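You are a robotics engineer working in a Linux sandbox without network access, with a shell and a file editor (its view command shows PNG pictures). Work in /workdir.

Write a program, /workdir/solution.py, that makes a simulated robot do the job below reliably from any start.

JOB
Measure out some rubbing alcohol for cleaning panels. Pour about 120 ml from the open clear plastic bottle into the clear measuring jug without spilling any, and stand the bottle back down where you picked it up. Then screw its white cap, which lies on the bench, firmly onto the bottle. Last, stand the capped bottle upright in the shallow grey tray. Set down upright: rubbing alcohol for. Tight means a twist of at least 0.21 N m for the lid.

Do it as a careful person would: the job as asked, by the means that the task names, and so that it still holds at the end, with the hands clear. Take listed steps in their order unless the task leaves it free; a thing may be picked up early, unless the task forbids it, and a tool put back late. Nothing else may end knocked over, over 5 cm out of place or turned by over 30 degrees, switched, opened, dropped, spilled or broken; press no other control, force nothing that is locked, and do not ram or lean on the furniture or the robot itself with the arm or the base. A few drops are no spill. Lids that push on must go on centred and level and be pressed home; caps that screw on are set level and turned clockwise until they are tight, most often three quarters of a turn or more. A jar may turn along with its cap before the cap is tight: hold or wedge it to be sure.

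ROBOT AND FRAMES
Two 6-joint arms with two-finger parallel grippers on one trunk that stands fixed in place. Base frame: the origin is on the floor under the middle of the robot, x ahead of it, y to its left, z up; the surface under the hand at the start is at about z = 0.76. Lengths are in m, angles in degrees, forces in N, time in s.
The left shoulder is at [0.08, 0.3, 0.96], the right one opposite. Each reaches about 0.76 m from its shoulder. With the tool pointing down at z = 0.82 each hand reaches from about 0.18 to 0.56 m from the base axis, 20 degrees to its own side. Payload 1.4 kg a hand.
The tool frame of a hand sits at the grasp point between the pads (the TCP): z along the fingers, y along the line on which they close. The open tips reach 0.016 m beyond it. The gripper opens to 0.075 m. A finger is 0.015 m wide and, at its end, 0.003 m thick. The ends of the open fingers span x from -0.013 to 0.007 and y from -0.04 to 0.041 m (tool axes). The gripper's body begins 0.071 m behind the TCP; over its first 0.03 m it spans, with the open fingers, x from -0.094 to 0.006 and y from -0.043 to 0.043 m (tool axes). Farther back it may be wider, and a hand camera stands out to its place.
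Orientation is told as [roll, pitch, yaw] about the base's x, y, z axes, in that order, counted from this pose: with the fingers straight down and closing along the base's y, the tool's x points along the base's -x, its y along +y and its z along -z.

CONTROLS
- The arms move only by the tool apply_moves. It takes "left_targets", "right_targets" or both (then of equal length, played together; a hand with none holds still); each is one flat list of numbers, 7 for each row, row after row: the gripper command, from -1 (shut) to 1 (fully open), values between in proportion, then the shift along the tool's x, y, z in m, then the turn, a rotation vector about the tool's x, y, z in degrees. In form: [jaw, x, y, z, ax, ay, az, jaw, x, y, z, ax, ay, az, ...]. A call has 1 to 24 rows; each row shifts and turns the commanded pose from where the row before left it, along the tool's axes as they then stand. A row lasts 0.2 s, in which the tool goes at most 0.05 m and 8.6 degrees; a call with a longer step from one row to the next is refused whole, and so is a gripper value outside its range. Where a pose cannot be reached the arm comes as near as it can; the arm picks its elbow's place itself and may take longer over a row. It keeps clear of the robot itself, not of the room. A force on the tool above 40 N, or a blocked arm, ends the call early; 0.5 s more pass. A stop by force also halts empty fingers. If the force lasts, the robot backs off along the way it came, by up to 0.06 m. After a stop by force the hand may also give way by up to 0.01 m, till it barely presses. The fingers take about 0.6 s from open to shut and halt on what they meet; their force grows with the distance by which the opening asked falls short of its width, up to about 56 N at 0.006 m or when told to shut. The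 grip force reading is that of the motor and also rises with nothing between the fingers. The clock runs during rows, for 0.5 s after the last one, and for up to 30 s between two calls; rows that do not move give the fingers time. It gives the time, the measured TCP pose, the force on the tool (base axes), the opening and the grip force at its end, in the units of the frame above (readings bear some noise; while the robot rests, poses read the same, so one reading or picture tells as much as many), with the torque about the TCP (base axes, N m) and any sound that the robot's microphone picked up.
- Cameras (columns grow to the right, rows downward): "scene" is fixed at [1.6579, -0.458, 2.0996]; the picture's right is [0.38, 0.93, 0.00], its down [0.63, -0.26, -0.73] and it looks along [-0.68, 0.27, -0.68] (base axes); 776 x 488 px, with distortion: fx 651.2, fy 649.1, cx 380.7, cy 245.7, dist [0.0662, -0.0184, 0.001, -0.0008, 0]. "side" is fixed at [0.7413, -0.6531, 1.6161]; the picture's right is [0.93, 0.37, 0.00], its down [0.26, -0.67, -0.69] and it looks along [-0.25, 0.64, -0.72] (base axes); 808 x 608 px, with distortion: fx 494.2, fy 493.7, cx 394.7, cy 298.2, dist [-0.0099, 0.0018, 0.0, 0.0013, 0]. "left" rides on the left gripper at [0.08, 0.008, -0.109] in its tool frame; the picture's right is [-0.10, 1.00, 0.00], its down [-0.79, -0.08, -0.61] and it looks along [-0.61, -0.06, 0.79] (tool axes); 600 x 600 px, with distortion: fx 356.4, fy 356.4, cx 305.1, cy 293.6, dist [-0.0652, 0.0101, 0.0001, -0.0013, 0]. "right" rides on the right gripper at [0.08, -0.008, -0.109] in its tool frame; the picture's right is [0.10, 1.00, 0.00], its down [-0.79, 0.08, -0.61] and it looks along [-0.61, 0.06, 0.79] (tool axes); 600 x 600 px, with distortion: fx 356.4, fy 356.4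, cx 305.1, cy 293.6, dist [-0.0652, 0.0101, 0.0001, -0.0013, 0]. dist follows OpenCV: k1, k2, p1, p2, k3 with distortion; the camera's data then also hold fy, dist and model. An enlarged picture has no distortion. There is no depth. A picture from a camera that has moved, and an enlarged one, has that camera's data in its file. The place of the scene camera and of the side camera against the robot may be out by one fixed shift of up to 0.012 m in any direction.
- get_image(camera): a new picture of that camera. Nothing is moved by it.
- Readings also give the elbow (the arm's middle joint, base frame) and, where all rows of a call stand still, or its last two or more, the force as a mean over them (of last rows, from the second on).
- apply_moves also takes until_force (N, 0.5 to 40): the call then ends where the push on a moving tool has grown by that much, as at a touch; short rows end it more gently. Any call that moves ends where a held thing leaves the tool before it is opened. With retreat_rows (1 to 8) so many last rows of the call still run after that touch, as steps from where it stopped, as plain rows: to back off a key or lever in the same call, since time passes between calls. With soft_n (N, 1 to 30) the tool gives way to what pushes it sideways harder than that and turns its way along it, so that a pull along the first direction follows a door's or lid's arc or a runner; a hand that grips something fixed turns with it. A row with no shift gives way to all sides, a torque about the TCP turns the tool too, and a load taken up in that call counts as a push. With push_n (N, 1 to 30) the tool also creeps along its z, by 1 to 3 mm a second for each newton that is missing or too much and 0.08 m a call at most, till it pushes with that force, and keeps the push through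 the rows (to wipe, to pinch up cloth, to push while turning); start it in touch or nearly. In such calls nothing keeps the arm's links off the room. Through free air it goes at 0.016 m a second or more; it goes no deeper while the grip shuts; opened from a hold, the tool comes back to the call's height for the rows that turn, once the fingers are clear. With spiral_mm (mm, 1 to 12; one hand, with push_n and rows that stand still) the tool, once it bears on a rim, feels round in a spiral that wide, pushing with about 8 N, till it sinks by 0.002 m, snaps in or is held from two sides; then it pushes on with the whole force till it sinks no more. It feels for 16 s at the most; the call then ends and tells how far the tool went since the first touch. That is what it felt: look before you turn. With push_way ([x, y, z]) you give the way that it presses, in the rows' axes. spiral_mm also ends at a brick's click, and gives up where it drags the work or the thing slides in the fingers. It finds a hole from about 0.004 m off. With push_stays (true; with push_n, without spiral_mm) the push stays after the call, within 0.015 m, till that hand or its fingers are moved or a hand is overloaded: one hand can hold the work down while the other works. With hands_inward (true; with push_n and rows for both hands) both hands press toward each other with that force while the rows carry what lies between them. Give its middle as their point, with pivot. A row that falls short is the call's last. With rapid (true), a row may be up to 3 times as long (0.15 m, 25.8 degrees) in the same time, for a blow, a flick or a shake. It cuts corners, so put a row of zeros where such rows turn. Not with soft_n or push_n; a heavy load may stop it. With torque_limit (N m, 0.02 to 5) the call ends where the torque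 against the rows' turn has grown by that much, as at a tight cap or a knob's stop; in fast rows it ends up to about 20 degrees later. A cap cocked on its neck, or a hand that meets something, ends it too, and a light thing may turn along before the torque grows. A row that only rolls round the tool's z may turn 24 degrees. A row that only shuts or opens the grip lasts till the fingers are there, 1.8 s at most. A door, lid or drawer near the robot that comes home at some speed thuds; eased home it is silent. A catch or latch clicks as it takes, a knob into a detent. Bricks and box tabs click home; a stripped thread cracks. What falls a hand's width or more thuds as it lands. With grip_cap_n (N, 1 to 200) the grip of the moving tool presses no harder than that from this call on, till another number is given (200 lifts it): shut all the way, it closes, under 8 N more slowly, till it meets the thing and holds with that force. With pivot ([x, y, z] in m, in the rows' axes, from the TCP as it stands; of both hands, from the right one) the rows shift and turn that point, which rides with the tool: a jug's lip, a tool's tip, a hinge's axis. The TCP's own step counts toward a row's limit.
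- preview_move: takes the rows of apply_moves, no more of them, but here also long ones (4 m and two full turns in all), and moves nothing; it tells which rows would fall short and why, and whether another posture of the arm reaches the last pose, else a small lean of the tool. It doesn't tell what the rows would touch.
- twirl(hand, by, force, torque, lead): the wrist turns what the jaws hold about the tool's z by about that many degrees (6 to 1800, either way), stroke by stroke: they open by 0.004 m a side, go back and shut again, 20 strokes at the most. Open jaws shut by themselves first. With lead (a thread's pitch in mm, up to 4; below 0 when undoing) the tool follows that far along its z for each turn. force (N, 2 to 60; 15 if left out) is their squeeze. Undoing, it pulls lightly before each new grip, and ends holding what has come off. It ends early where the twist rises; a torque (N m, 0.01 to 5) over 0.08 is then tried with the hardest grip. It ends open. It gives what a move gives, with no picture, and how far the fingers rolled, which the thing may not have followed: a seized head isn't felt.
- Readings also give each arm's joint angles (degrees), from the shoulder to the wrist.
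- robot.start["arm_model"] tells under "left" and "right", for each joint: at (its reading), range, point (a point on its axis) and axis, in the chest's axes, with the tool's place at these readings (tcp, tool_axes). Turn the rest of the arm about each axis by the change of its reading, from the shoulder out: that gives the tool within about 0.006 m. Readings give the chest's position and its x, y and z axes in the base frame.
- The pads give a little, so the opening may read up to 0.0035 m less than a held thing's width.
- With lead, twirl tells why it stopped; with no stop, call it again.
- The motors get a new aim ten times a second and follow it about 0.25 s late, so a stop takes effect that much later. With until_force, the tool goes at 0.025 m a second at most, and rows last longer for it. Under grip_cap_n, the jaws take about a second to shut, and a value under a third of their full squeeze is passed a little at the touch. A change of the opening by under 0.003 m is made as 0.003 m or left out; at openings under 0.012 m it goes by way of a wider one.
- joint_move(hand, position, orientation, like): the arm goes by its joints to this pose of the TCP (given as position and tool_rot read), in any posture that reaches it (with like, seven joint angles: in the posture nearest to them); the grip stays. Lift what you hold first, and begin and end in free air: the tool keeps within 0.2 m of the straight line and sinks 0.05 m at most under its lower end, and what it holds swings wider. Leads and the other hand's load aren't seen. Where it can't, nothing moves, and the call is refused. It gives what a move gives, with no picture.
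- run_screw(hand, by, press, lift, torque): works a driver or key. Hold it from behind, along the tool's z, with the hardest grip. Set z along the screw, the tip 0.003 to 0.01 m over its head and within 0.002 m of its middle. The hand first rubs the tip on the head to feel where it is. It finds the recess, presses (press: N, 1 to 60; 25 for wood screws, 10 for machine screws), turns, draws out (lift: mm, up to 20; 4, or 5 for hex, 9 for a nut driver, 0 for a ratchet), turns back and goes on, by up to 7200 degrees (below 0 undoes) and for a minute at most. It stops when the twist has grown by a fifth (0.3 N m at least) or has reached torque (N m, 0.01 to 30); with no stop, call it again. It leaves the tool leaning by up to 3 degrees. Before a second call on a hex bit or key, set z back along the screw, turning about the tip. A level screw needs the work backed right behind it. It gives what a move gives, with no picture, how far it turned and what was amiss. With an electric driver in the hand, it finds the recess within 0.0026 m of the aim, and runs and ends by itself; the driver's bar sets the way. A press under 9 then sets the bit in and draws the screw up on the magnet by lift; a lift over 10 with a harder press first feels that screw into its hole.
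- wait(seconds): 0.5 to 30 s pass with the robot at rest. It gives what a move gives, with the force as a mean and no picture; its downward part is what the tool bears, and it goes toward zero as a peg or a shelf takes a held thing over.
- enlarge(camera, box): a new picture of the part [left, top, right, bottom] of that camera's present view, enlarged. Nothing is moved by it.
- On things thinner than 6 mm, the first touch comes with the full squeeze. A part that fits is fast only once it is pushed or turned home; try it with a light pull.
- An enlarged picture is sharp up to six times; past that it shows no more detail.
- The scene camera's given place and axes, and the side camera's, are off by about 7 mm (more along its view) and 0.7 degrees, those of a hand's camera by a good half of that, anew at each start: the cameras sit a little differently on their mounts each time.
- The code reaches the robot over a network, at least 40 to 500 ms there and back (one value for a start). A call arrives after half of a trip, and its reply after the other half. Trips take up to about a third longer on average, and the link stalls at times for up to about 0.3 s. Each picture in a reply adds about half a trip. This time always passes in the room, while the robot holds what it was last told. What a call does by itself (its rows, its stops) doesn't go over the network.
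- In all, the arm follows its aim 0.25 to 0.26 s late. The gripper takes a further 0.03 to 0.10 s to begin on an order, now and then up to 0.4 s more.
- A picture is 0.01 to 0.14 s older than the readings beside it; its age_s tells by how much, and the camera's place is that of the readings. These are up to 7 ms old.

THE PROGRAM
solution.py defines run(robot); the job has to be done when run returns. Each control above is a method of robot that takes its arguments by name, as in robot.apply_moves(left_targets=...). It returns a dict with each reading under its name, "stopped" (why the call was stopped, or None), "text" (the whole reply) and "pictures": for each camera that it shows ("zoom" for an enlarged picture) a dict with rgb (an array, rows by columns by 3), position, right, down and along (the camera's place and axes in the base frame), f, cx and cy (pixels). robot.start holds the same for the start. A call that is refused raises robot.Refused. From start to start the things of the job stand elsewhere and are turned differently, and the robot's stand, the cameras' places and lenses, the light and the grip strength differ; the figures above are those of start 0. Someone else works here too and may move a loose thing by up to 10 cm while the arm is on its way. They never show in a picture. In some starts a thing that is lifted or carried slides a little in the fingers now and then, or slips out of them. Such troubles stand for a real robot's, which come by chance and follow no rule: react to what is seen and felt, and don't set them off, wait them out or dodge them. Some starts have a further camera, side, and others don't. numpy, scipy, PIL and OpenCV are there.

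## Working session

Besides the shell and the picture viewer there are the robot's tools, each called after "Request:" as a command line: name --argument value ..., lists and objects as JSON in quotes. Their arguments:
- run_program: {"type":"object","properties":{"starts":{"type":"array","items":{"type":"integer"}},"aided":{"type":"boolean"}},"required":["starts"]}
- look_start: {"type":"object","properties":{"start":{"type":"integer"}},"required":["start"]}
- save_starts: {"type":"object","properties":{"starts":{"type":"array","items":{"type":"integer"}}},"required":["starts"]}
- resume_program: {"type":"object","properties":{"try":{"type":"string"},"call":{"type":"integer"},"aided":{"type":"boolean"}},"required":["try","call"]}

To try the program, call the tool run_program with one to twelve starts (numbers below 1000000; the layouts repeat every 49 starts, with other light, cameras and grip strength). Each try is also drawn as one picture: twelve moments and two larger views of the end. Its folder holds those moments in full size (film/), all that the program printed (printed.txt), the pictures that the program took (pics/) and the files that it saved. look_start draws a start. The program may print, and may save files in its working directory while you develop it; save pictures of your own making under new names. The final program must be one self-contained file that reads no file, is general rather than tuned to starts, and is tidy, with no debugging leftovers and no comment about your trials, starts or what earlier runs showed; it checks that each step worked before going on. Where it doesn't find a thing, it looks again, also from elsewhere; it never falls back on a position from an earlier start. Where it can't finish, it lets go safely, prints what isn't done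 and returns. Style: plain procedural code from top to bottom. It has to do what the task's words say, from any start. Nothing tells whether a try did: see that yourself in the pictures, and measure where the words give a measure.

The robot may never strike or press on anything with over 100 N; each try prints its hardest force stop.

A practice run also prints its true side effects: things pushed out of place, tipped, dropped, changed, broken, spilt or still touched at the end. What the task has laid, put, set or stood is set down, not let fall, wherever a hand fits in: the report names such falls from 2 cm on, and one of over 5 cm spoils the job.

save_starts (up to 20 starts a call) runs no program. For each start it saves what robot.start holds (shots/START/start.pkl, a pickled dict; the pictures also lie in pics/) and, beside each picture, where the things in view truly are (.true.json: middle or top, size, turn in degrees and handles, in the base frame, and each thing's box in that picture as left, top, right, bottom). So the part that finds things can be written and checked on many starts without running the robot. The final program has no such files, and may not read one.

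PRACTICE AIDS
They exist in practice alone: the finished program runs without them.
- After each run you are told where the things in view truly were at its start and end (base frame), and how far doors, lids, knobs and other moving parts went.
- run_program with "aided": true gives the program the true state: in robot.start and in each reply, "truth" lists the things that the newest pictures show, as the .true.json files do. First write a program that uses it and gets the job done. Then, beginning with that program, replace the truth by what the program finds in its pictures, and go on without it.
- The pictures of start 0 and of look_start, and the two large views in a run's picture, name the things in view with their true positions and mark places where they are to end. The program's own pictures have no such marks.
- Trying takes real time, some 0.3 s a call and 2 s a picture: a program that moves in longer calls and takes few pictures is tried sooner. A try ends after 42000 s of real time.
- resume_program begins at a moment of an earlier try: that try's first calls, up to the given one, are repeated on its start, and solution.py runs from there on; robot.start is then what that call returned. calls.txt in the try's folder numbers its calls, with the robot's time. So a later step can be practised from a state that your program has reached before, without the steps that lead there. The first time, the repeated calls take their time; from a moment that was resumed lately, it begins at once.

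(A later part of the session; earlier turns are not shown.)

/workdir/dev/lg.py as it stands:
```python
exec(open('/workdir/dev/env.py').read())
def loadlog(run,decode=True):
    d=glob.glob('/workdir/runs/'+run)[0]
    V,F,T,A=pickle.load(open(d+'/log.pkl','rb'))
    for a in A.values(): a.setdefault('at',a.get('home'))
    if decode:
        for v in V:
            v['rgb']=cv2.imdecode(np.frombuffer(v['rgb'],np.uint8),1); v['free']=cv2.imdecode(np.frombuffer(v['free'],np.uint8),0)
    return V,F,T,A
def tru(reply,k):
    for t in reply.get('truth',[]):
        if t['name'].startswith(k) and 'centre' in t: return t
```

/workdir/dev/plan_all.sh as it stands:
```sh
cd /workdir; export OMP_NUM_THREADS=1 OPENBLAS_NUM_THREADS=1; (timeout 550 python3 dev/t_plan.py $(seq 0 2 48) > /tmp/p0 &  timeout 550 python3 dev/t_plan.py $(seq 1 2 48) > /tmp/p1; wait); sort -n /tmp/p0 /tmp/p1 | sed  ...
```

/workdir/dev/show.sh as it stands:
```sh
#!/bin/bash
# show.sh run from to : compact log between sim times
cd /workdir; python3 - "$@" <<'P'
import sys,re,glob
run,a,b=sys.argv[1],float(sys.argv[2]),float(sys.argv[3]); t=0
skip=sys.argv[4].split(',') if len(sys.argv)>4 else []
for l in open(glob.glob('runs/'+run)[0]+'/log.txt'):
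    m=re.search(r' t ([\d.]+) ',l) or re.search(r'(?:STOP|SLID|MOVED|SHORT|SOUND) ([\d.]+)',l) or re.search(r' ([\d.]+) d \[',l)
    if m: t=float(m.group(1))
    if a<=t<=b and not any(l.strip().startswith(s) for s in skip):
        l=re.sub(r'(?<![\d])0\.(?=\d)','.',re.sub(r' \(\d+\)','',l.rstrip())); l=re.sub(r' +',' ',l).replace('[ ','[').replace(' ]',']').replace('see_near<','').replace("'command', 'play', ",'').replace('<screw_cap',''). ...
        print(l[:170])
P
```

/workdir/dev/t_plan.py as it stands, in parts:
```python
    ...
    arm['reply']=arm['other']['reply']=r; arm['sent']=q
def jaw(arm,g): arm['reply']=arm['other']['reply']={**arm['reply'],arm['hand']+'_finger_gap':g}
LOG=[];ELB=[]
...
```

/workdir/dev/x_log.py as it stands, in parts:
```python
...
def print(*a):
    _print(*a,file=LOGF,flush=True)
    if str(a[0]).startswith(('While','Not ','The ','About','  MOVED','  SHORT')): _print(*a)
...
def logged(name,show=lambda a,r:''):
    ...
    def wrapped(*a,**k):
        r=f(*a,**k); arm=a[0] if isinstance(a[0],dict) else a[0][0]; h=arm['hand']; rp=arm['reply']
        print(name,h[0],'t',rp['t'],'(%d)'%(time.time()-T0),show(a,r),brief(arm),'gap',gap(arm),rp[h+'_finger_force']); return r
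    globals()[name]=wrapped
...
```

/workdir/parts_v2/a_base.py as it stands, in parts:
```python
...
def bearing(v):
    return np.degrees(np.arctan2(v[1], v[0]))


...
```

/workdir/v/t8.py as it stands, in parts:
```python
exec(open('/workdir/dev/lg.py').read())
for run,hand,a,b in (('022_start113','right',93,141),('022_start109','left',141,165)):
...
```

```bash
cd /workdir && time bash dev/plan_all.sh > v/plan.txt; wc -l v/plan.txt; head -4 v/plan.txt; grep -ci "fail\|none\|error" v/plan.txt; grep -i "fail\|none\|error" v/plan.txt
```

```text
49 v/plan.txt
0 Sl (0.47,0.12) d35 a110 2s !!!! TypeError("see_cap() missing 1 required positional argument: 'on'") ['screw_cap', '<genexpr>', 'seat_cap'] e0 7s
1 Sl (0.54,0.02) d84 a100 2s !!!! TypeError("see_cap() missing 1 required positional argument: 'on'") ['screw_cap', '<genexpr>', 'seat_cap'] e0 7s
2 Sl (0.40,-0.14) d139 a80 3s !!!! TypeError("see_cap() missing 1 required positional argument: 'on'") ['screw_cap', '<genexpr>', 'seat_cap'] e0 8s
3 Sl (0.46,0.08) d58 a110 2s !!!! TypeError("see_cap() missing 1 required positional argument: 'on'") ['screw_cap', '<genexpr>', 'seat_cap'] e0 6s
49
0 Sl (0.47,0.12) d35 a110 2s !!!! TypeError("see_cap() missing 1 required positional argument: 'on'") ['screw_cap', '<genexpr>', 'seat_cap'] e0 7s
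1 Sl (0.54,0.02) d84 a100 2s !!!! TypeError("see_cap() missing 1 required positional argument: 'on'") ['screw_cap', '<genexpr>', 'seat_cap'] e0 7s
2 Sl (0.40,-0.14) d139 a80 3s !!!! TypeError("see_cap() missing 1 required positional argument: 'on'") ['screw_cap', '<genexpr>', 'seat_cap'] e0 8s
3 Sl (0.46,0.08) d58 a110 2s !!!! TypeError("see_cap() missing 1 required positional argument: 'on'") ['screw_cap', '<genexpr>', 'seat_cap'] e0 6s
4 Sl (0.45,-0.10) d129 a90 3s !!!! TypeError("see_cap() missing 1 required positional argument: 'on'") ['screw_cap', '<genexpr>', 'seat_cap'] e0 8s
5 Sl (0.46,-0.10) d74 a90 1s !!!! TypeError("see_cap() missing 1 required positional argument: 'on'") ['screw_cap', '<genexpr>', 'seat_cap'] e0 6s
6 Sl (0.45,-0.06) d103 a80 1s !!!! TypeError("see_cap() missing 1 required positional argument: 'on'") ['screw_cap', '<genexpr>', 'seat_cap'] e0 7s
7 Sl (0.43,0.16) d0 a90 0s !!!! TypeError("see_cap() missing 1 required positional argument: 'on'") ['screw_cap', '<genexpr>', 'seat_cap'] e0 4s
8 Sl (0.48,-0.02) d94 a80 2s !!!! TypeError("see_cap() missing 1 required positional argument: 'on'") ['screw_cap', '<genexpr>', 'seat_cap'] e0 7s
9 Sl (0.49,0.15) d0 a90 0s !!!! TypeError("see_cap() missing 1 required positional argument: 'on'") ['screw_cap', '<genexpr>', 'seat_cap'] e0 4s
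10 Sl None 14s SlB (0.49,-0.04) d94 a90 1s [Lc c7] l:rest/33/t16/z297 l:go_to/23/t15/z294 !!!! TypeError("see_cap() missing 1 required positional argument: 'on'") ['screw_cap', '<genexpr>', 'seat_cap'
11 Sl (0.53,0.06) d193 a90 2s !!!! TypeError("see_cap() missing 1 required positional argument: 'on'") ['screw_cap', '<genexpr>', 'seat_cap'] e0 8s
12 Sl (0.53,0.04) d188 a90 2s [Lc c9] !!!! TypeError("see_cap() missing 1 required positional argument: 'on'") ['screw_cap', '<genexpr>', 'seat_cap'] e0 8s
13 Sl (0.48,-0.06) d55 a90 1s !!!! TypeError("see_cap() missing 1 required positional argument: 'on'") ['screw_cap', '<genexpr>', 'seat_cap'] e0 6s
14 Sl (0.49,0.08) d50 a90 1s !!!! TypeError("see_cap() missing 1 required positional argument: 'on'") ['screw_cap', '<genexpr>', 'seat_cap'] e0 5s
15 Sl None 5s SlB (0.51,0.06) d22 a80 0s [Lc c12] l:rest/38/t16/z297 l:go_to/23/t15/z293 !!!! TypeError("see_cap() missing 1 required positional argument: 'on'") ['screw_cap', '<genexpr>', 'seat_cap']
16 Sl (0.49,0.15) d0 a90 0s !!!! TypeError("see_cap() missing 1 required positional argument: 'on'") ['screw_cap', '<genexpr>', 'seat_cap'] e0 4s
17 Sl (0.50,0.06) d85 a100 1s [Rb c11] !!!! TypeError("see_cap() missing 1 required positional argument: 'on'") ['screw_cap', '<genexpr>', 'seat_cap'] e0 6s
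18 Sl None 6s Sr (0.36,-0.10) d103 a-70 2s !!!! TypeError("see_cap() missing 1 required positional argument: 'on'") ['screw_cap', '<genexpr>', 'seat_cap'] e0 13s
19 Sl (0.45,-0.10) d178 a90 1s !!!! TypeError("see_cap() missing 1 required positional argument: 'on'") ['screw_cap', '<genexpr>', 'seat_cap'] e0 6s
20 Sl (0.42,-0.12) d116 a80 1s !!!! TypeError("see_cap() missing 1 required positional argument: 'on'") ['screw_cap', '<genexpr>', 'seat_cap'] e0 6s
21 Sl (0.49,-0.04) d166 a90 2s !!!! TypeError("see_cap() missing 1 required positional argument: 'on'") ['screw_cap', '<genexpr>', 'seat_cap'] e0 7s
22 Sl (0.45,0.10) d75 a80 2s !!!! TypeError("see_cap() missing 1 required positional argument: 'on'") ['screw_cap', '<genexpr>', 'seat_cap'] e0 7s
23 Sl (0.52,-0.00) d34 a100 1s !!!! TypeError("see_cap() missing 1 required positional argument: 'on'") ['screw_cap', '<genexpr>', 'seat_cap'] e0 5s
24 Sl (0.48,-0.04) d48 a100 1s !!!! TypeError("see_cap() missing 1 required positional argument: 'on'") ['screw_cap', '<genexpr>', 'seat_cap'] e0 6s
25 Sl (0.48,0.06) d37 a70 1s [Rb c12] !!!! TypeError("see_cap() missing 1 required positional argument: 'on'") ['screw_cap', '<genexpr>', 'seat_cap'] e0 5s
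26 Sl (0.43,-0.12) d108 a80 8s [Lc c11] !!!! TypeError("see_cap() missing 1 required positional argument: 'on'") ['screw_cap', '<genexpr>', 'seat_cap'] e0 14s
27 Sl (0.45,0.11) d0 a90 0s !!!! TypeError("see_cap() missing 1 required positional argument: 'on'") ['screw_cap', '<genexpr>', 'seat_cap'] e0 4s
28 Sl (0.48,0.10) d0 a90 0s !!!! TypeError("see_cap() missing 1 required positional argument: 'on'") ['screw_cap', '<genexpr>', 'seat_cap'] e0 4s
29 Sl (0.38,-0.11) d0 a90 0s !!!! TypeError("see_cap() missing 1 required positional argument: 'on'") ['screw_cap', '<genexpr>', 'seat_cap'] e0 4s
30 Sl (0.55,0.04) d169 a100 2s !!!! TypeError("see_cap() missing 1 required positional argument: 'on'") ['screw_cap', '<genexpr>', 'seat_cap'] e0 7s
31 Sl (0.54,0.08) d38 a90 1s !!!! TypeError("see_cap() missing 1 required positional argument: 'on'") ['screw_cap', '<genexpr>', 'seat_cap'] e0 6s
32 Sl (0.42,-0.10) d0 a90 0s !!!! TypeError("see_cap() missing 1 required positional argument: 'on'") ['screw_cap', '<genexpr>', 'seat_cap'] e0 4s
33 Sl (0.52,0.04) d143 a100 3s !!!! TypeError("see_cap() missing 1 required positional argument: 'on'") ['screw_cap', '<genexpr>', 'seat_cap'] e0 8s
34 Sl None 7s SlB (0.53,-0.00) d97 a100 2s l:rest/41/t10/z298 l:go_to/23/t10/z294 !!!! TypeError("see_cap() missing 1 required positional argument: 'on'") ['screw_cap', '<genexpr>', 'seat_cap'] e0 13s
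35 Sl (0.45,0.08) d289 a80 9s !!!! TypeError("see_cap() missing 1 required positional argument: 'on'") ['screw_cap', '<genexpr>', 'seat_cap'] e0 14s
36 Sl (0.48,0.03) d0 a90 0s !!!! TypeError("see_cap() missing 1 required positional argument: 'on'") ['screw_cap', '<genexpr>', 'seat_cap'] e0 4s
37 Sl (0.48,-0.01) d0 a90 0s !!!! TypeError("see_cap() missing 1 required positional argument: 'on'") ['screw_cap', '<genexpr>', 'seat_cap'] e0 4s
38 Sl (0.52,0.06) d48 a90 1s !!!! TypeError("see_cap() missing 1 required positional argument: 'on'") ['screw_cap', '<genexpr>', 'seat_cap'] e0 6s
39 Sl (0.50,-0.02) d33 a90 1s !!!! TypeError("see_cap() missing 1 required positional argument: 'on'") ['screw_cap', '<genexpr>', 'seat_cap'] e0 5s
40 [Lb c12] Sl (0.50,0.02) d28 a90 3s [Lc c9] !!!! TypeError("see_cap() missing 1 required positional argument: 'on'") ['screw_cap', '<genexpr>', 'seat_cap'] e0 9s
41 Sl (0.48,-0.06) d111 a90 2s [Lc c11] !!!! TypeError("see_cap() missing 1 required positional argument: 'on'") ['screw_cap', '<genexpr>', 'seat_cap'] e0 7s
42 Sl (0.52,0.14) d0 a90 0s !!!! TypeError("see_cap() missing 1 required positional argument: 'on'") ['screw_cap', '<genexpr>', 'seat_cap'] e0 4s
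43 Sl (0.48,-0.04) d151 a90 1s !!!! TypeError("see_cap() missing 1 required positional argument: 'on'") ['screw_cap', '<genexpr>', 'seat_cap'] e0 6s
44 Sl (0.50,0.10) d0 a100 0s !!!! TypeError("see_cap() missing 1 required positional argument: 'on'") ['screw_cap', '<genexpr>', 'seat_cap'] e0 4s
45 Sl (0.48,0.02) d161 a90 1s !!!! TypeError("see_cap() missing 1 required positional argument: 'on'") ['screw_cap', '<genexpr>', 'seat_cap'] e0 7s
46 Sl (0.52,0.06) d44 a100 1s !!!! TypeError("see_cap() missing 1 required positional argument: 'on'") ['screw_cap', '<genexpr>', 'seat_cap'] e0 6s
47 Sl (0.53,0.02) d161 a100 2s !!!! TypeError("see_cap() missing 1 required positional argument: 'on'") ['screw_cap', '<genexpr>', 'seat_cap'] e0 7s
48 Sl (0.43,0.03) d0 a90 0s !!!! TypeError("see_cap() missing 1 required positional argument: 'on'") ['screw_cap', '<genexpr>', 'seat_cap'] e0 4s
real	3m3.080s
user	5m34.053s
sys	0m0.294s
```

Request:
run_program --starts '[105,109,113,117]' --aided true

```text
start 105: the program ran to its end; ended at 347 s after 201 calls; force stops 0; side effects: none; picture: runs/024_start105/film.png
truly, at the start (base frame, m): rubbing alcohol bottle middle [0.43, 0.156, 0.839], turned 79.0 degrees; measuring jug middle [0.511, 0.431, 0.832], turned 2.0 degrees; tray for finished work top [0.396, -0.273, 0.764], turned 84.0 degrees; tray for finished work middle [0.396, -0.273, 0.777], turned 84.0 degrees; press plug middle [0.665, -0.25, 0.814], turned -180.0 degrees; lid middle [0.43, -0.03, 0.768], turned -90.0 degrees; press cord middle [0.738, 0.034, 0.855]
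truly, at the end (base frame, m): rubbing alcohol bottle middle [0.439, -0.257, 0.843], turned 66.0 degrees; measuring jug middle [0.511, 0.431, 0.832], turned 2.0 degrees; tray for finished work top [0.396, -0.273, 0.764], turned 83.0 degrees; lid middle [0.439, -0.257, 0.918], turned 5.0 degrees; tray for finished work middle [0.396, -0.273, 0.777], turned 83.0 degrees
truly, parts that move: tongs arm turns from -6 (shut) to 0 (open) degrees: 0 at the start, 0 to 0 on the way, 0 at the end
About 120 ml are in the jug.
The job is done.

start 109: the program ran to its end; ended at 458 s after 237 calls; force stops 0; side effects: none; picture: runs/024_start109/film.png
truly, at the start (base frame, m): rubbing alcohol bottle middle [0.653, -0.089, 0.839], turned 46.0 degrees; measuring jug middle [0.583, 0.266, 0.832], turned -50.0 degrees; tray for finished work top [0.582, -0.338, 0.764], turned 106.0 degrees; tray for finished work middle [0.582, -0.338, 0.777], turned 106.0 degrees; lid middle [0.58, -0.08, 0.768], turned -90.0 degrees; press plug middle [0.815, -0.3, 0.814], turned -180.0 degrees
truly, at the end (base frame, m): rubbing alcohol bottle middle [0.559, -0.34, 0.843], turned 29.0 degrees; measuring jug middle [0.583, 0.266, 0.832], turned -50.0 degrees; tray for finished work top [0.582, -0.338, 0.764], turned 106.0 degrees; lid middle [0.559, -0.34, 0.918], turned -29.0 degrees; tray for finished work middle [0.582, -0.338, 0.777], turned 106.0 degrees
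truly, parts that move: tongs arm turns from -6 (shut) to 0 (open) degrees: 0 at the start, 0 to 0 on the way, 0 at the end
About 120 ml are in the jug.
The job is done.

start 113: the program ran to its end; ended at 596 s after 288 calls; force stops 0; side effects: none; picture: runs/024_start113/film.png
truly, at the start (base frame, m): rubbing alcohol bottle middle [0.529, 0.07, 0.839], turned 25.0 degrees; measuring jug middle [0.495, 0.401, 0.832], turned -107.0 degrees; tray for finished work top [0.431, -0.169, 0.764], turned 92.0 degrees; tray for finished work middle [0.431, -0.169, 0.777], turned 92.0 degrees; press plug middle [0.665, -0.2, 0.814], turned -180.0 degrees; lid middle [0.43, 0.02, 0.768], turned -90.0 degrees; press cord middle [0.738, 0.084, 0.855]
truly, at the end (base frame, m): rubbing alcohol bottle middle [0.472, -0.157, 0.843], turned 58.0 degrees; measuring jug middle [0.495, 0.401, 0.832], turned -107.0 degrees; tray for finished work top [0.431, -0.169, 0.764], turned 92.0 degrees; lid middle [0.472, -0.157, 0.918], turned 72.0 degrees; tray for finished work middle [0.431, -0.169, 0.777], turned 92.0 degrees
truly, parts that move: breaker reset button slides from 0 (shut) to 4 (open) mm: -0 at the start, -0 to -0 on the way, -0 at the end; tongs arm turns from -6 (shut) to 0 (open) degrees: 0 at the start, 0 to 0 on the way, 0 at the end
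While pouring 120 ml into the jug: the bottle slipped out of the fingers.
About 120 ml are in the jug.
The job is done.

start 117: the program ran to its end; ended at 719 s after 344 calls; force stops 0; side effects: none; picture: runs/024_start117/film.png
truly, at the start (base frame, m): rubbing alcohol bottle middle [0.468, -0.277, 0.839], turned -148.0 degrees; measuring jug middle [0.393, 0.134, 0.832], turned 44.0 degrees; tray for finished work top [0.448, -0.526, 0.764], turned 97.0 degrees; tray for finished work middle [0.448, -0.526, 0.777], turned 97.0 degrees; tongs arm middle [0.704, 0.518, 0.767], turned to 0.0 degrees (shut -6.0, open 0.0); lid middle [0.38, -0.08, 0.768], turned -90.0 degrees; dog transfer middle [0.804, 0.298, 0.887], its own corners [[0.689, 0.38, 0.89], [0.776, 0.159, 0.887], [0.919, 0.215, 0.887], [0.833, 0.436, 0.887]], 100% lying open; long non-stick sheet middle [0.82, 0.288, 0.862], its own corners [[0.616, 0.48, 0.764], [0.616, 0.096, 0.764], [1.083, 0.096, 0.886], [1.083, 0.48, 0.884]], 85% lying open; sponge middle [0.6, -0.76, 0.776]; press cord middle [0.688, -0.016, 0.855]; short non-stick sheet middle [0.842, 0.261, 0.874], its own corners [[0.669, 0.453, 0.78], [0.669, 0.069, 0.78], [1.086, 0.069, 0.886], [1.086, 0.453, 0.886]], 86% lying open
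truly, at the end (base frame, m): rubbing alcohol bottle middle [0.428, -0.53, 0.843], turned -11.0 degrees; measuring jug middle [0.393, 0.134, 0.832], turned 44.0 degrees; tray for finished work top [0.448, -0.526, 0.764], turned 97.0 degrees; lid middle [0.428, -0.53, 0.918], turned -49.0 degrees; tray for finished work middle [0.448, -0.526, 0.777], turned 97.0 degrees; press plug middle [0.615, -0.3, 0.814], turned -180.0 degrees
truly, parts that move: tongs arm turns from -6 (shut) to 0 (open) degrees: 0 at the start, 0 to 0 on the way, 0 at the end
While pouring 120 ml into the jug: the bottle slipped out of the fingers.
About 120 ml are in the jug.
While screwing the cap on: the cap or the bottle's neck is not where the hand expects it.
The job is done.
```

```bash
cd /workdir; grep -n "def see_cap" -A6 dev/t_plan.py; for s in 113 117; do echo == $s; dev/show.sh 024_start$s 75 135 "find,set_jaw" | head -16; done; grep -h "SLID\|MOVED\|SOUND\|SHORT\|stand_easy" runs/024_*/log.txt | sed -E "s/ +/ /g; s/'//g" | cut -c1-130
```

```text
25:def see_cap(capper,foot,axis,on):
26-    if on: 
27-        c=clearance(capper,{},[joints_now(capper)]) if 0 else 0
28-    return foot,axis,0,.147
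29-_ps=plan_station
30-def plan_station(c,room):
31-    t=time.time(); r=_ps(c,room); LOG.append('S%s %s'%(c['hand'][0]+'B'*('cap' not in room),r and '(%.2f,%.2f) d%.0f a%d'%(*r[0][:2],1000*np.linalg.norm(r[0]-room['bottle']['foot']),r[1]))+' %.0fs'%(time.time()-t)); return r
== 113
take_hold l t 78.8 R[.529 .07 .839]/0/25 L[.43 .02 .768]/0/-90 .0582 20.8
 STOP 84.0 [follow, move] stopped in row 4 (left hand): the held thing left the tool; the commanded pose is now the measured one
 SLID 84.0 rub [68. 0. 5.] [follow, move]
While pouring 120 ml into the jug: the bottle slipped out of the fingers.
back_out l t 88.7 R[.527 .073 .839]/0/19 L[.43 .02 .768]/0/-90 .075 .1
regroup l t 95.9 R[.527 .073 .839]/0/19 .075 .0
== 117
 fit 10 near bottle see_standing<take_hold<pick_up 82.6 d [.6 -.1 -1.3] lean .0 sc .46
take_hold l t 86.5 R[.467 -.277 .839]/1/-148 L[.38 -.08 .768]/0/-90 .0582 22.9
 fit 11 near bottle check_held<pick_up<pour 90.5 d [2.5 -4.8 .5] lean 3.4 sc .39
pick_up l t 90.5 R[.461 -.27 .853]/2/-148 L[.38 -.08 .768]/0/-90 .0582 22.8
 STOP 94.8 [go, go_to] stopped in row 5 (left hand): the held thing left the tool; the commanded pose is now the measured one
 SLID 94.8 rub [102. 3. 46.] [go, go_to]
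While pouring 120 ml into the jug: the bottle slipped out of the fingers.
back_out l t 99.3 R[.462 -.268 .839]/1/-143 L[.38 -.08 .768]/0/-90 .0745 .1
regroup l t 109.8 R[.463 -.27 .839]/1/-123 L[.38 -.08 .768]/0/-90 .0745 .0
 SLID 111.2 rub [ 3. 2. -1.] [command, play, follow, tilt_bottle]
 SLID 123.8 rub [5. 1. 1.] [command, play, go, go_to]
 SLID 84.0 rub [68. 0. 5.] [command, play, follow, move]
 SLID 169.9 rub [ 6. -0. 1.] [command, play, go, go_to]
 SLID 172.7 rub [ 4. -0. -1.] [command, play, go, go_to]
 SLID 281.5 lid [-0. -5. -2.] [command, play, go, rest]
 SLID 349.4 lid [-1. 5. 2.] [command, play, go, go_to]
 SLID 94.8 rub [102. 3. 46.] [command, play, go, go_to]
 SLID 224.1 rub [4. 2. 0.] [command, play, follow, tilt_bottle]
```

```bash
cd /workdir && for s in 105 109 113 117; do echo == $s; grep -h "^see_cap\|^seat_cap\|^swivel.* -45 \|While" runs/024_start$s/log.txt | python3 -c "
import sys,re,numpy as np
for l in sys.stdin:
    m=re.search(r'R\[(.*?)\]/(\d+)/(-?\d+) L\[(.*?)\]/(\d+)/(-?\d+)',l)
    if not m: print(l[:80].strip(),end=' | '); continue
    rel=(np.array(m[4].split(),float)-np.array(m[1].split(),float))*1000
    h=re.sub(r' +',' ',l.split(' R[')[0]); h=re.sub(r'\(\d+\) ','',h); w=h.split()
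    if w[0]=='see_cap': print('see',w[5],w[7],w[9],'(%d %d %d)'%tuple(rel.round()),end=' | ')
    elif w[0]=='seat_cap': print('SEAT',w[3:],end='\n')
    else: print('\n sw',' '.join(w[6:]),'yaw',m[3],m[6],end=' | ')
"; echo; done
```

```text
== 105
see 6.5 174.2 4.5 (-4 4 103) | see 3.4 161.3 0.5 (-1 -2 91) | see 1.1 164.1 0.2 (0 2 93) | see 0.8 148.1 0.6 (1 1 78) | SEAT ['187.5', 'True']

 sw -86 stop False tq 0.11 -0.08 yaw 69 -134 | see 0.9 147.5 0.6 (1 0 77) | 
 sw -85 stop False tq 0.09 -0.03 yaw 70 -179 | see 0.9 146.9 0.6 (0 -1 77) | 
 sw -86 stop False tq 0.07 -0.09 yaw 70 137 | see 0.6 146.6 0.6 (0 -1 76) | 
 sw -86 stop False tq 0.09 0.0 yaw 71 93 | see 1.1 145.9 0.9 (-1 -1 76) | 
 sw -86 stop False tq 0.1 0.01 yaw 71 48 | see 0.7 145.6 0.9 (0 -1 75) | 
 sw -78 stop True tq -0.08 0.26 yaw 70 11 | see 0.8 145.1 1.0 (0 -2 75) | 
 sw -43 stop True tq -0.17 0.18 yaw 70 9 | see 0.7 145.2 0.9 (-1 -1 75) | 
== 109
see 3.1 175.2 1.9 (1 3 104) | see 1.3 160.0 0.2 (0 1 89) | see 0.8 148.0 0.5 (0 0 78) | SEAT ['274.2', 'True']

 sw -86 stop False tq 0.1 0.02 yaw 60 -140 | see 1.2 147.4 0.6 (0 0 77) | 
 sw -86 stop False tq 0.11 0.02 yaw 60 175 | see 0.7 147.0 0.5 (0 0 77) | 
 sw -85 stop False tq 0.08 -0.03 yaw 61 131 | see 0.7 146.5 0.5 (0 -1 76) | 
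 sw -86 stop False tq 0.11 -0.04 yaw 61 87 | see 0.6 146.1 0.6 (0 -1 76) | 
 sw -85 stop False tq 0.1 -0.03 yaw 61 42 | see 0.6 145.6 0.6 (-1 0 75) | 
 sw -78 stop True tq -0.04 0.2 yaw 61 5 | see 0.7 145.2 0.4 (0 -1 75) | 
 sw -44 stop True tq -0.16 0.2 yaw 61 3 | see 0.2 145.3 0.3 (0 0 75) | 
== 113
While pouring 120 ml into the jug: the bottle slipped out of the fingers. | see 4.9 173.4 0.2 (-4 4 102) | see 2.0 161.0 0.3 (0 2 90) | see 0.5 161.3 0.1 (0 1 90) | see 0.4 148.2 0.3 (0 0 78) | SEAT ['397.7', 'True']

 sw -86 stop False tq 0.06 -0.12 yaw 21 -109 | see 1.6 147.3 0.6 (0 -1 77) | 
 sw -86 stop False tq 0.14 0.03 yaw 21 -154 | see 1.2 146.8 0.5 (-1 -1 77) | 
 sw -86 stop False tq 0.09 0.0 yaw 21 162 | see 0.8 146.4 1.0 (0 -2 76) | 
 sw -85 stop False tq 0.06 -0.01 yaw 21 118 | see 0.2 146.1 1.9 (-1 -2 75) | 
 sw -85 stop False tq 0.08 -0.03 yaw 21 73 | see 1.5 144.8 2.4 (-1 -3 75) | 
 sw -78 stop True tq -0.08 0.09 yaw 20 36 | see 2.9 143.6 3.4 (-2 -4 75) | 
 sw -44 stop True tq -0.16 0.15 yaw 20 34 | see 2.8 143.6 3.3 (-2 -4 75) | 
== 117
While pouring 120 ml into the jug: the bottle slipped out of the fingers. | see 4.2 171.9 0.3 (-3 3 101) | see 1.0 161.1 0.1 (0 -1 90) | see 0.5 148.0 0.6 (0 -1 78) | SEAT ['405.4', 'True']

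 sw -95 stop False tq 0.09 -0.06 yaw 43 -136 | While screwing the cap on: the cap or the bottle's neck is not where the hand ex | see 0.3 147.6 1.1 (0 -1 77) | 
 sw -96 stop False tq 0.12 -0.08 yaw 45 -180 | see 4.4 145.3 0.9 (0 -1 77) | 
 sw -95 stop False tq 0.15 0.02 yaw 45 136 | see 0.7 146.4 1.1 (-1 -1 76) | 
 sw -96 stop False tq 0.1 -0.03 yaw 45 91 | see 0.5 146.0 1.1 (-1 -1 76) | 
 sw -96 stop False tq 0.1 -0.01 yaw 45 46 | see 0.4 145.6 1.0 (-1 0 75) | 
 sw -88 stop True tq -0.12 0.24 yaw 44 9 | see 2.0 144.6 0.8 (-1 0 75) | 
 sw -54 stop True tq -0.1 0.17 yaw 44 6 | see 0.2 145.4 0.8 (-1 0 75) | 
```

```bash
cd /workdir && sed -i '25,28d' dev/t_plan.py && sed -i '24a def see_cap(capper,foot,axis): return foot,axis,np.zeros(3),.147' dev/t_plan.py && cat > dev/trace.py <<'P'
# trace.py run from to
exec(open('/workdir/dev/lg.py').read())
import re
V,F,T,A=loadlog(sys.argv[1],False)
for t,h,st,r,sent,poses in T:
    if float(sys.argv[2])<=t<=float(sys.argv[3]):
        p,R=poses[h][0]; b=tru(r,'rub'); l=tru(r,'lid')
        print(re.sub(r' +',' ',' '.join(map(str,(t,h[0],'<'.join(s for s in st if s not in('command','play')),p.round(3),'az %.0f pitch %.0f'%(bearing(R[:,2]),np.degrees(np.arcsin(-R[2,2]))),r[h+'_finger_gap'],r[h+'_finger_force'],b and (b['centre'],b['tilt'],b['yaw']),l and len(sys.argv)>4 and (l['centre'],l['tilt']))))))
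P
python3 dev/trace.py 024_start117 84 112; python3 dev/trace.py 024_start113 78 96; grep -n "fit 3[0-9] \|fit 4[0-2] " runs/024_start117/log.txt | grep "neck\|near cap" | sed -E "s/ +/ /g" | cut -c1-140
```

```text
86.5 l set_jaw<take_hold<pick_up [ 0.47 -0.283 0.83 ] az -55 pitch 22 0.0582 22.9 ([0.467, -0.277, 0.839], 1, -148.0) False
88.5 l follow<move [ 0.47 -0.278 0.831] az -55 pitch 24 0.0582 23.4 ([0.465, -0.274, 0.839], 0, -148.0) False
90.5 l follow<move [ 0.465 -0.275 0.845] az -55 pitch 26 0.0582 22.8 ([0.461, -0.27, 0.853], 2, -148.0) False
94.8 l go<go_to [ 0.461 -0.271 0.944] az -55 pitch 22 0.0349 0.0 ([0.462, -0.268, 0.839], 1, -151.0) False
96.8 l set_jaw<regroup [ 0.462 -0.271 0.943] az -55 pitch 22 0.0745 0.1 ([0.462, -0.268, 0.839], 1, -148.0) False
99.3 l back_out<regroup [ 0.419 -0.21 0.973] az -55 pitch 23 0.0745 0.1 ([0.462, -0.268, 0.839], 1, -143.0) False
105.2 l go<rest [0.376 0.334 1.075] az -19 pitch 56 0.0745 0.1 ([0.463, -0.268, 0.839], 1, -132.0) False
106.8 l go<rest [0.323 0.362 1.082] az -18 pitch 59 0.0745 0.0 ([0.461, -0.268, 0.839], 1, -128.0) False
108.6 r set_jaw<regroup [ 0.318 -0.357 1.081] az 20 pitch 60 0.075 0.1 ([0.46, -0.268, 0.839], 1, -125.0) False
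109.8 r go<rest [ 0.318 -0.36 1.081] az 20 pitch 60 0.075 0.1 ([0.463, -0.27, 0.839], 1, -123.0) False
111.8 l go<survey [0.353 0.298 1.049] az -1 pitch 71 0.0745 0.1 ([0.46, -0.27, 0.839], 1, -119.0) False
78.8 l set_jaw<take_hold<pick_up [0.531 0.068 0.831] az -26 pitch 22 0.0582 20.8 ([0.529, 0.07, 0.839], 0, 25.0) False
80.7 l follow<move [0.525 0.071 0.84 ] az -26 pitch 25 0.0582 20.6 ([0.523, 0.073, 0.847], 2, 25.0) False
84.0 l follow<move [0.544 0.064 0.898] az -26 pitch 17 0.0251 12.4 ([0.527, 0.073, 0.839], 0, 19.0) False
86.2 l set_jaw<regroup [0.541 0.065 0.894] az -26 pitch 18 0.075 0.0 ([0.527, 0.073, 0.839], 0, 19.0) False
88.7 l back_out<regroup [0.478 0.098 0.928] az -26 pitch 18 0.075 0.1 ([0.527, 0.073, 0.839], 0, 19.0) False
92.9 l go<rest [0.322 0.358 1.081] az -19 pitch 61 0.075 0.1 ([0.527, 0.073, 0.839], 0, 19.0) None
94.7 r set_jaw<regroup [ 0.318 -0.36 1.079] az 19 pitch 60 0.075 0.0 ([0.527, 0.073, 0.839], 0, 19.0) None
95.9 r go<rest [ 0.319 -0.359 1.079] az 20 pitch 60 0.075 0.0 ([0.527, 0.073, 0.839], 0, 19.0) None
69: fit 37 near cap see_near<see_standing<take_hold<pick_up 338.3 d [ 3.7 -2.1 0.1] lean 0.0 sc 0.56
70: fit 38 near cap see_near<see_standing<take_hold<pick_up 348.8 d [-0.8 -0.8 0.5] lean 0.0 sc 0.32
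73: fit 39 near cap see_near<check_held<pick_up<screw_cap 360.3 d [-0.4 0.1 0.6] lean 0.6 sc 0.32
80: fit 42 near cap see_near<check_held<screw_cap 386.8 d [ 0.6 0.5 -0. ] lean 0.5 sc 0.38
```

```bash
cd /workdir && wc -l parts/*.py && cat dev/build.sh
```

```text
  210 parts/a_base.py
  109 parts/b_move.py
  147 parts/c_cam.py
  164 parts/d_room.py
  252 parts/e_find.py
   89 parts/f_survey.py
  205 parts/g_grasp.py
  153 parts/h_pour.py
  185 parts/i_cap.py
   80 parts/j_run.py
 1594 total
#!/bin/bash
cd /workdir; cat parts/*.py "$@" > solution.py
```

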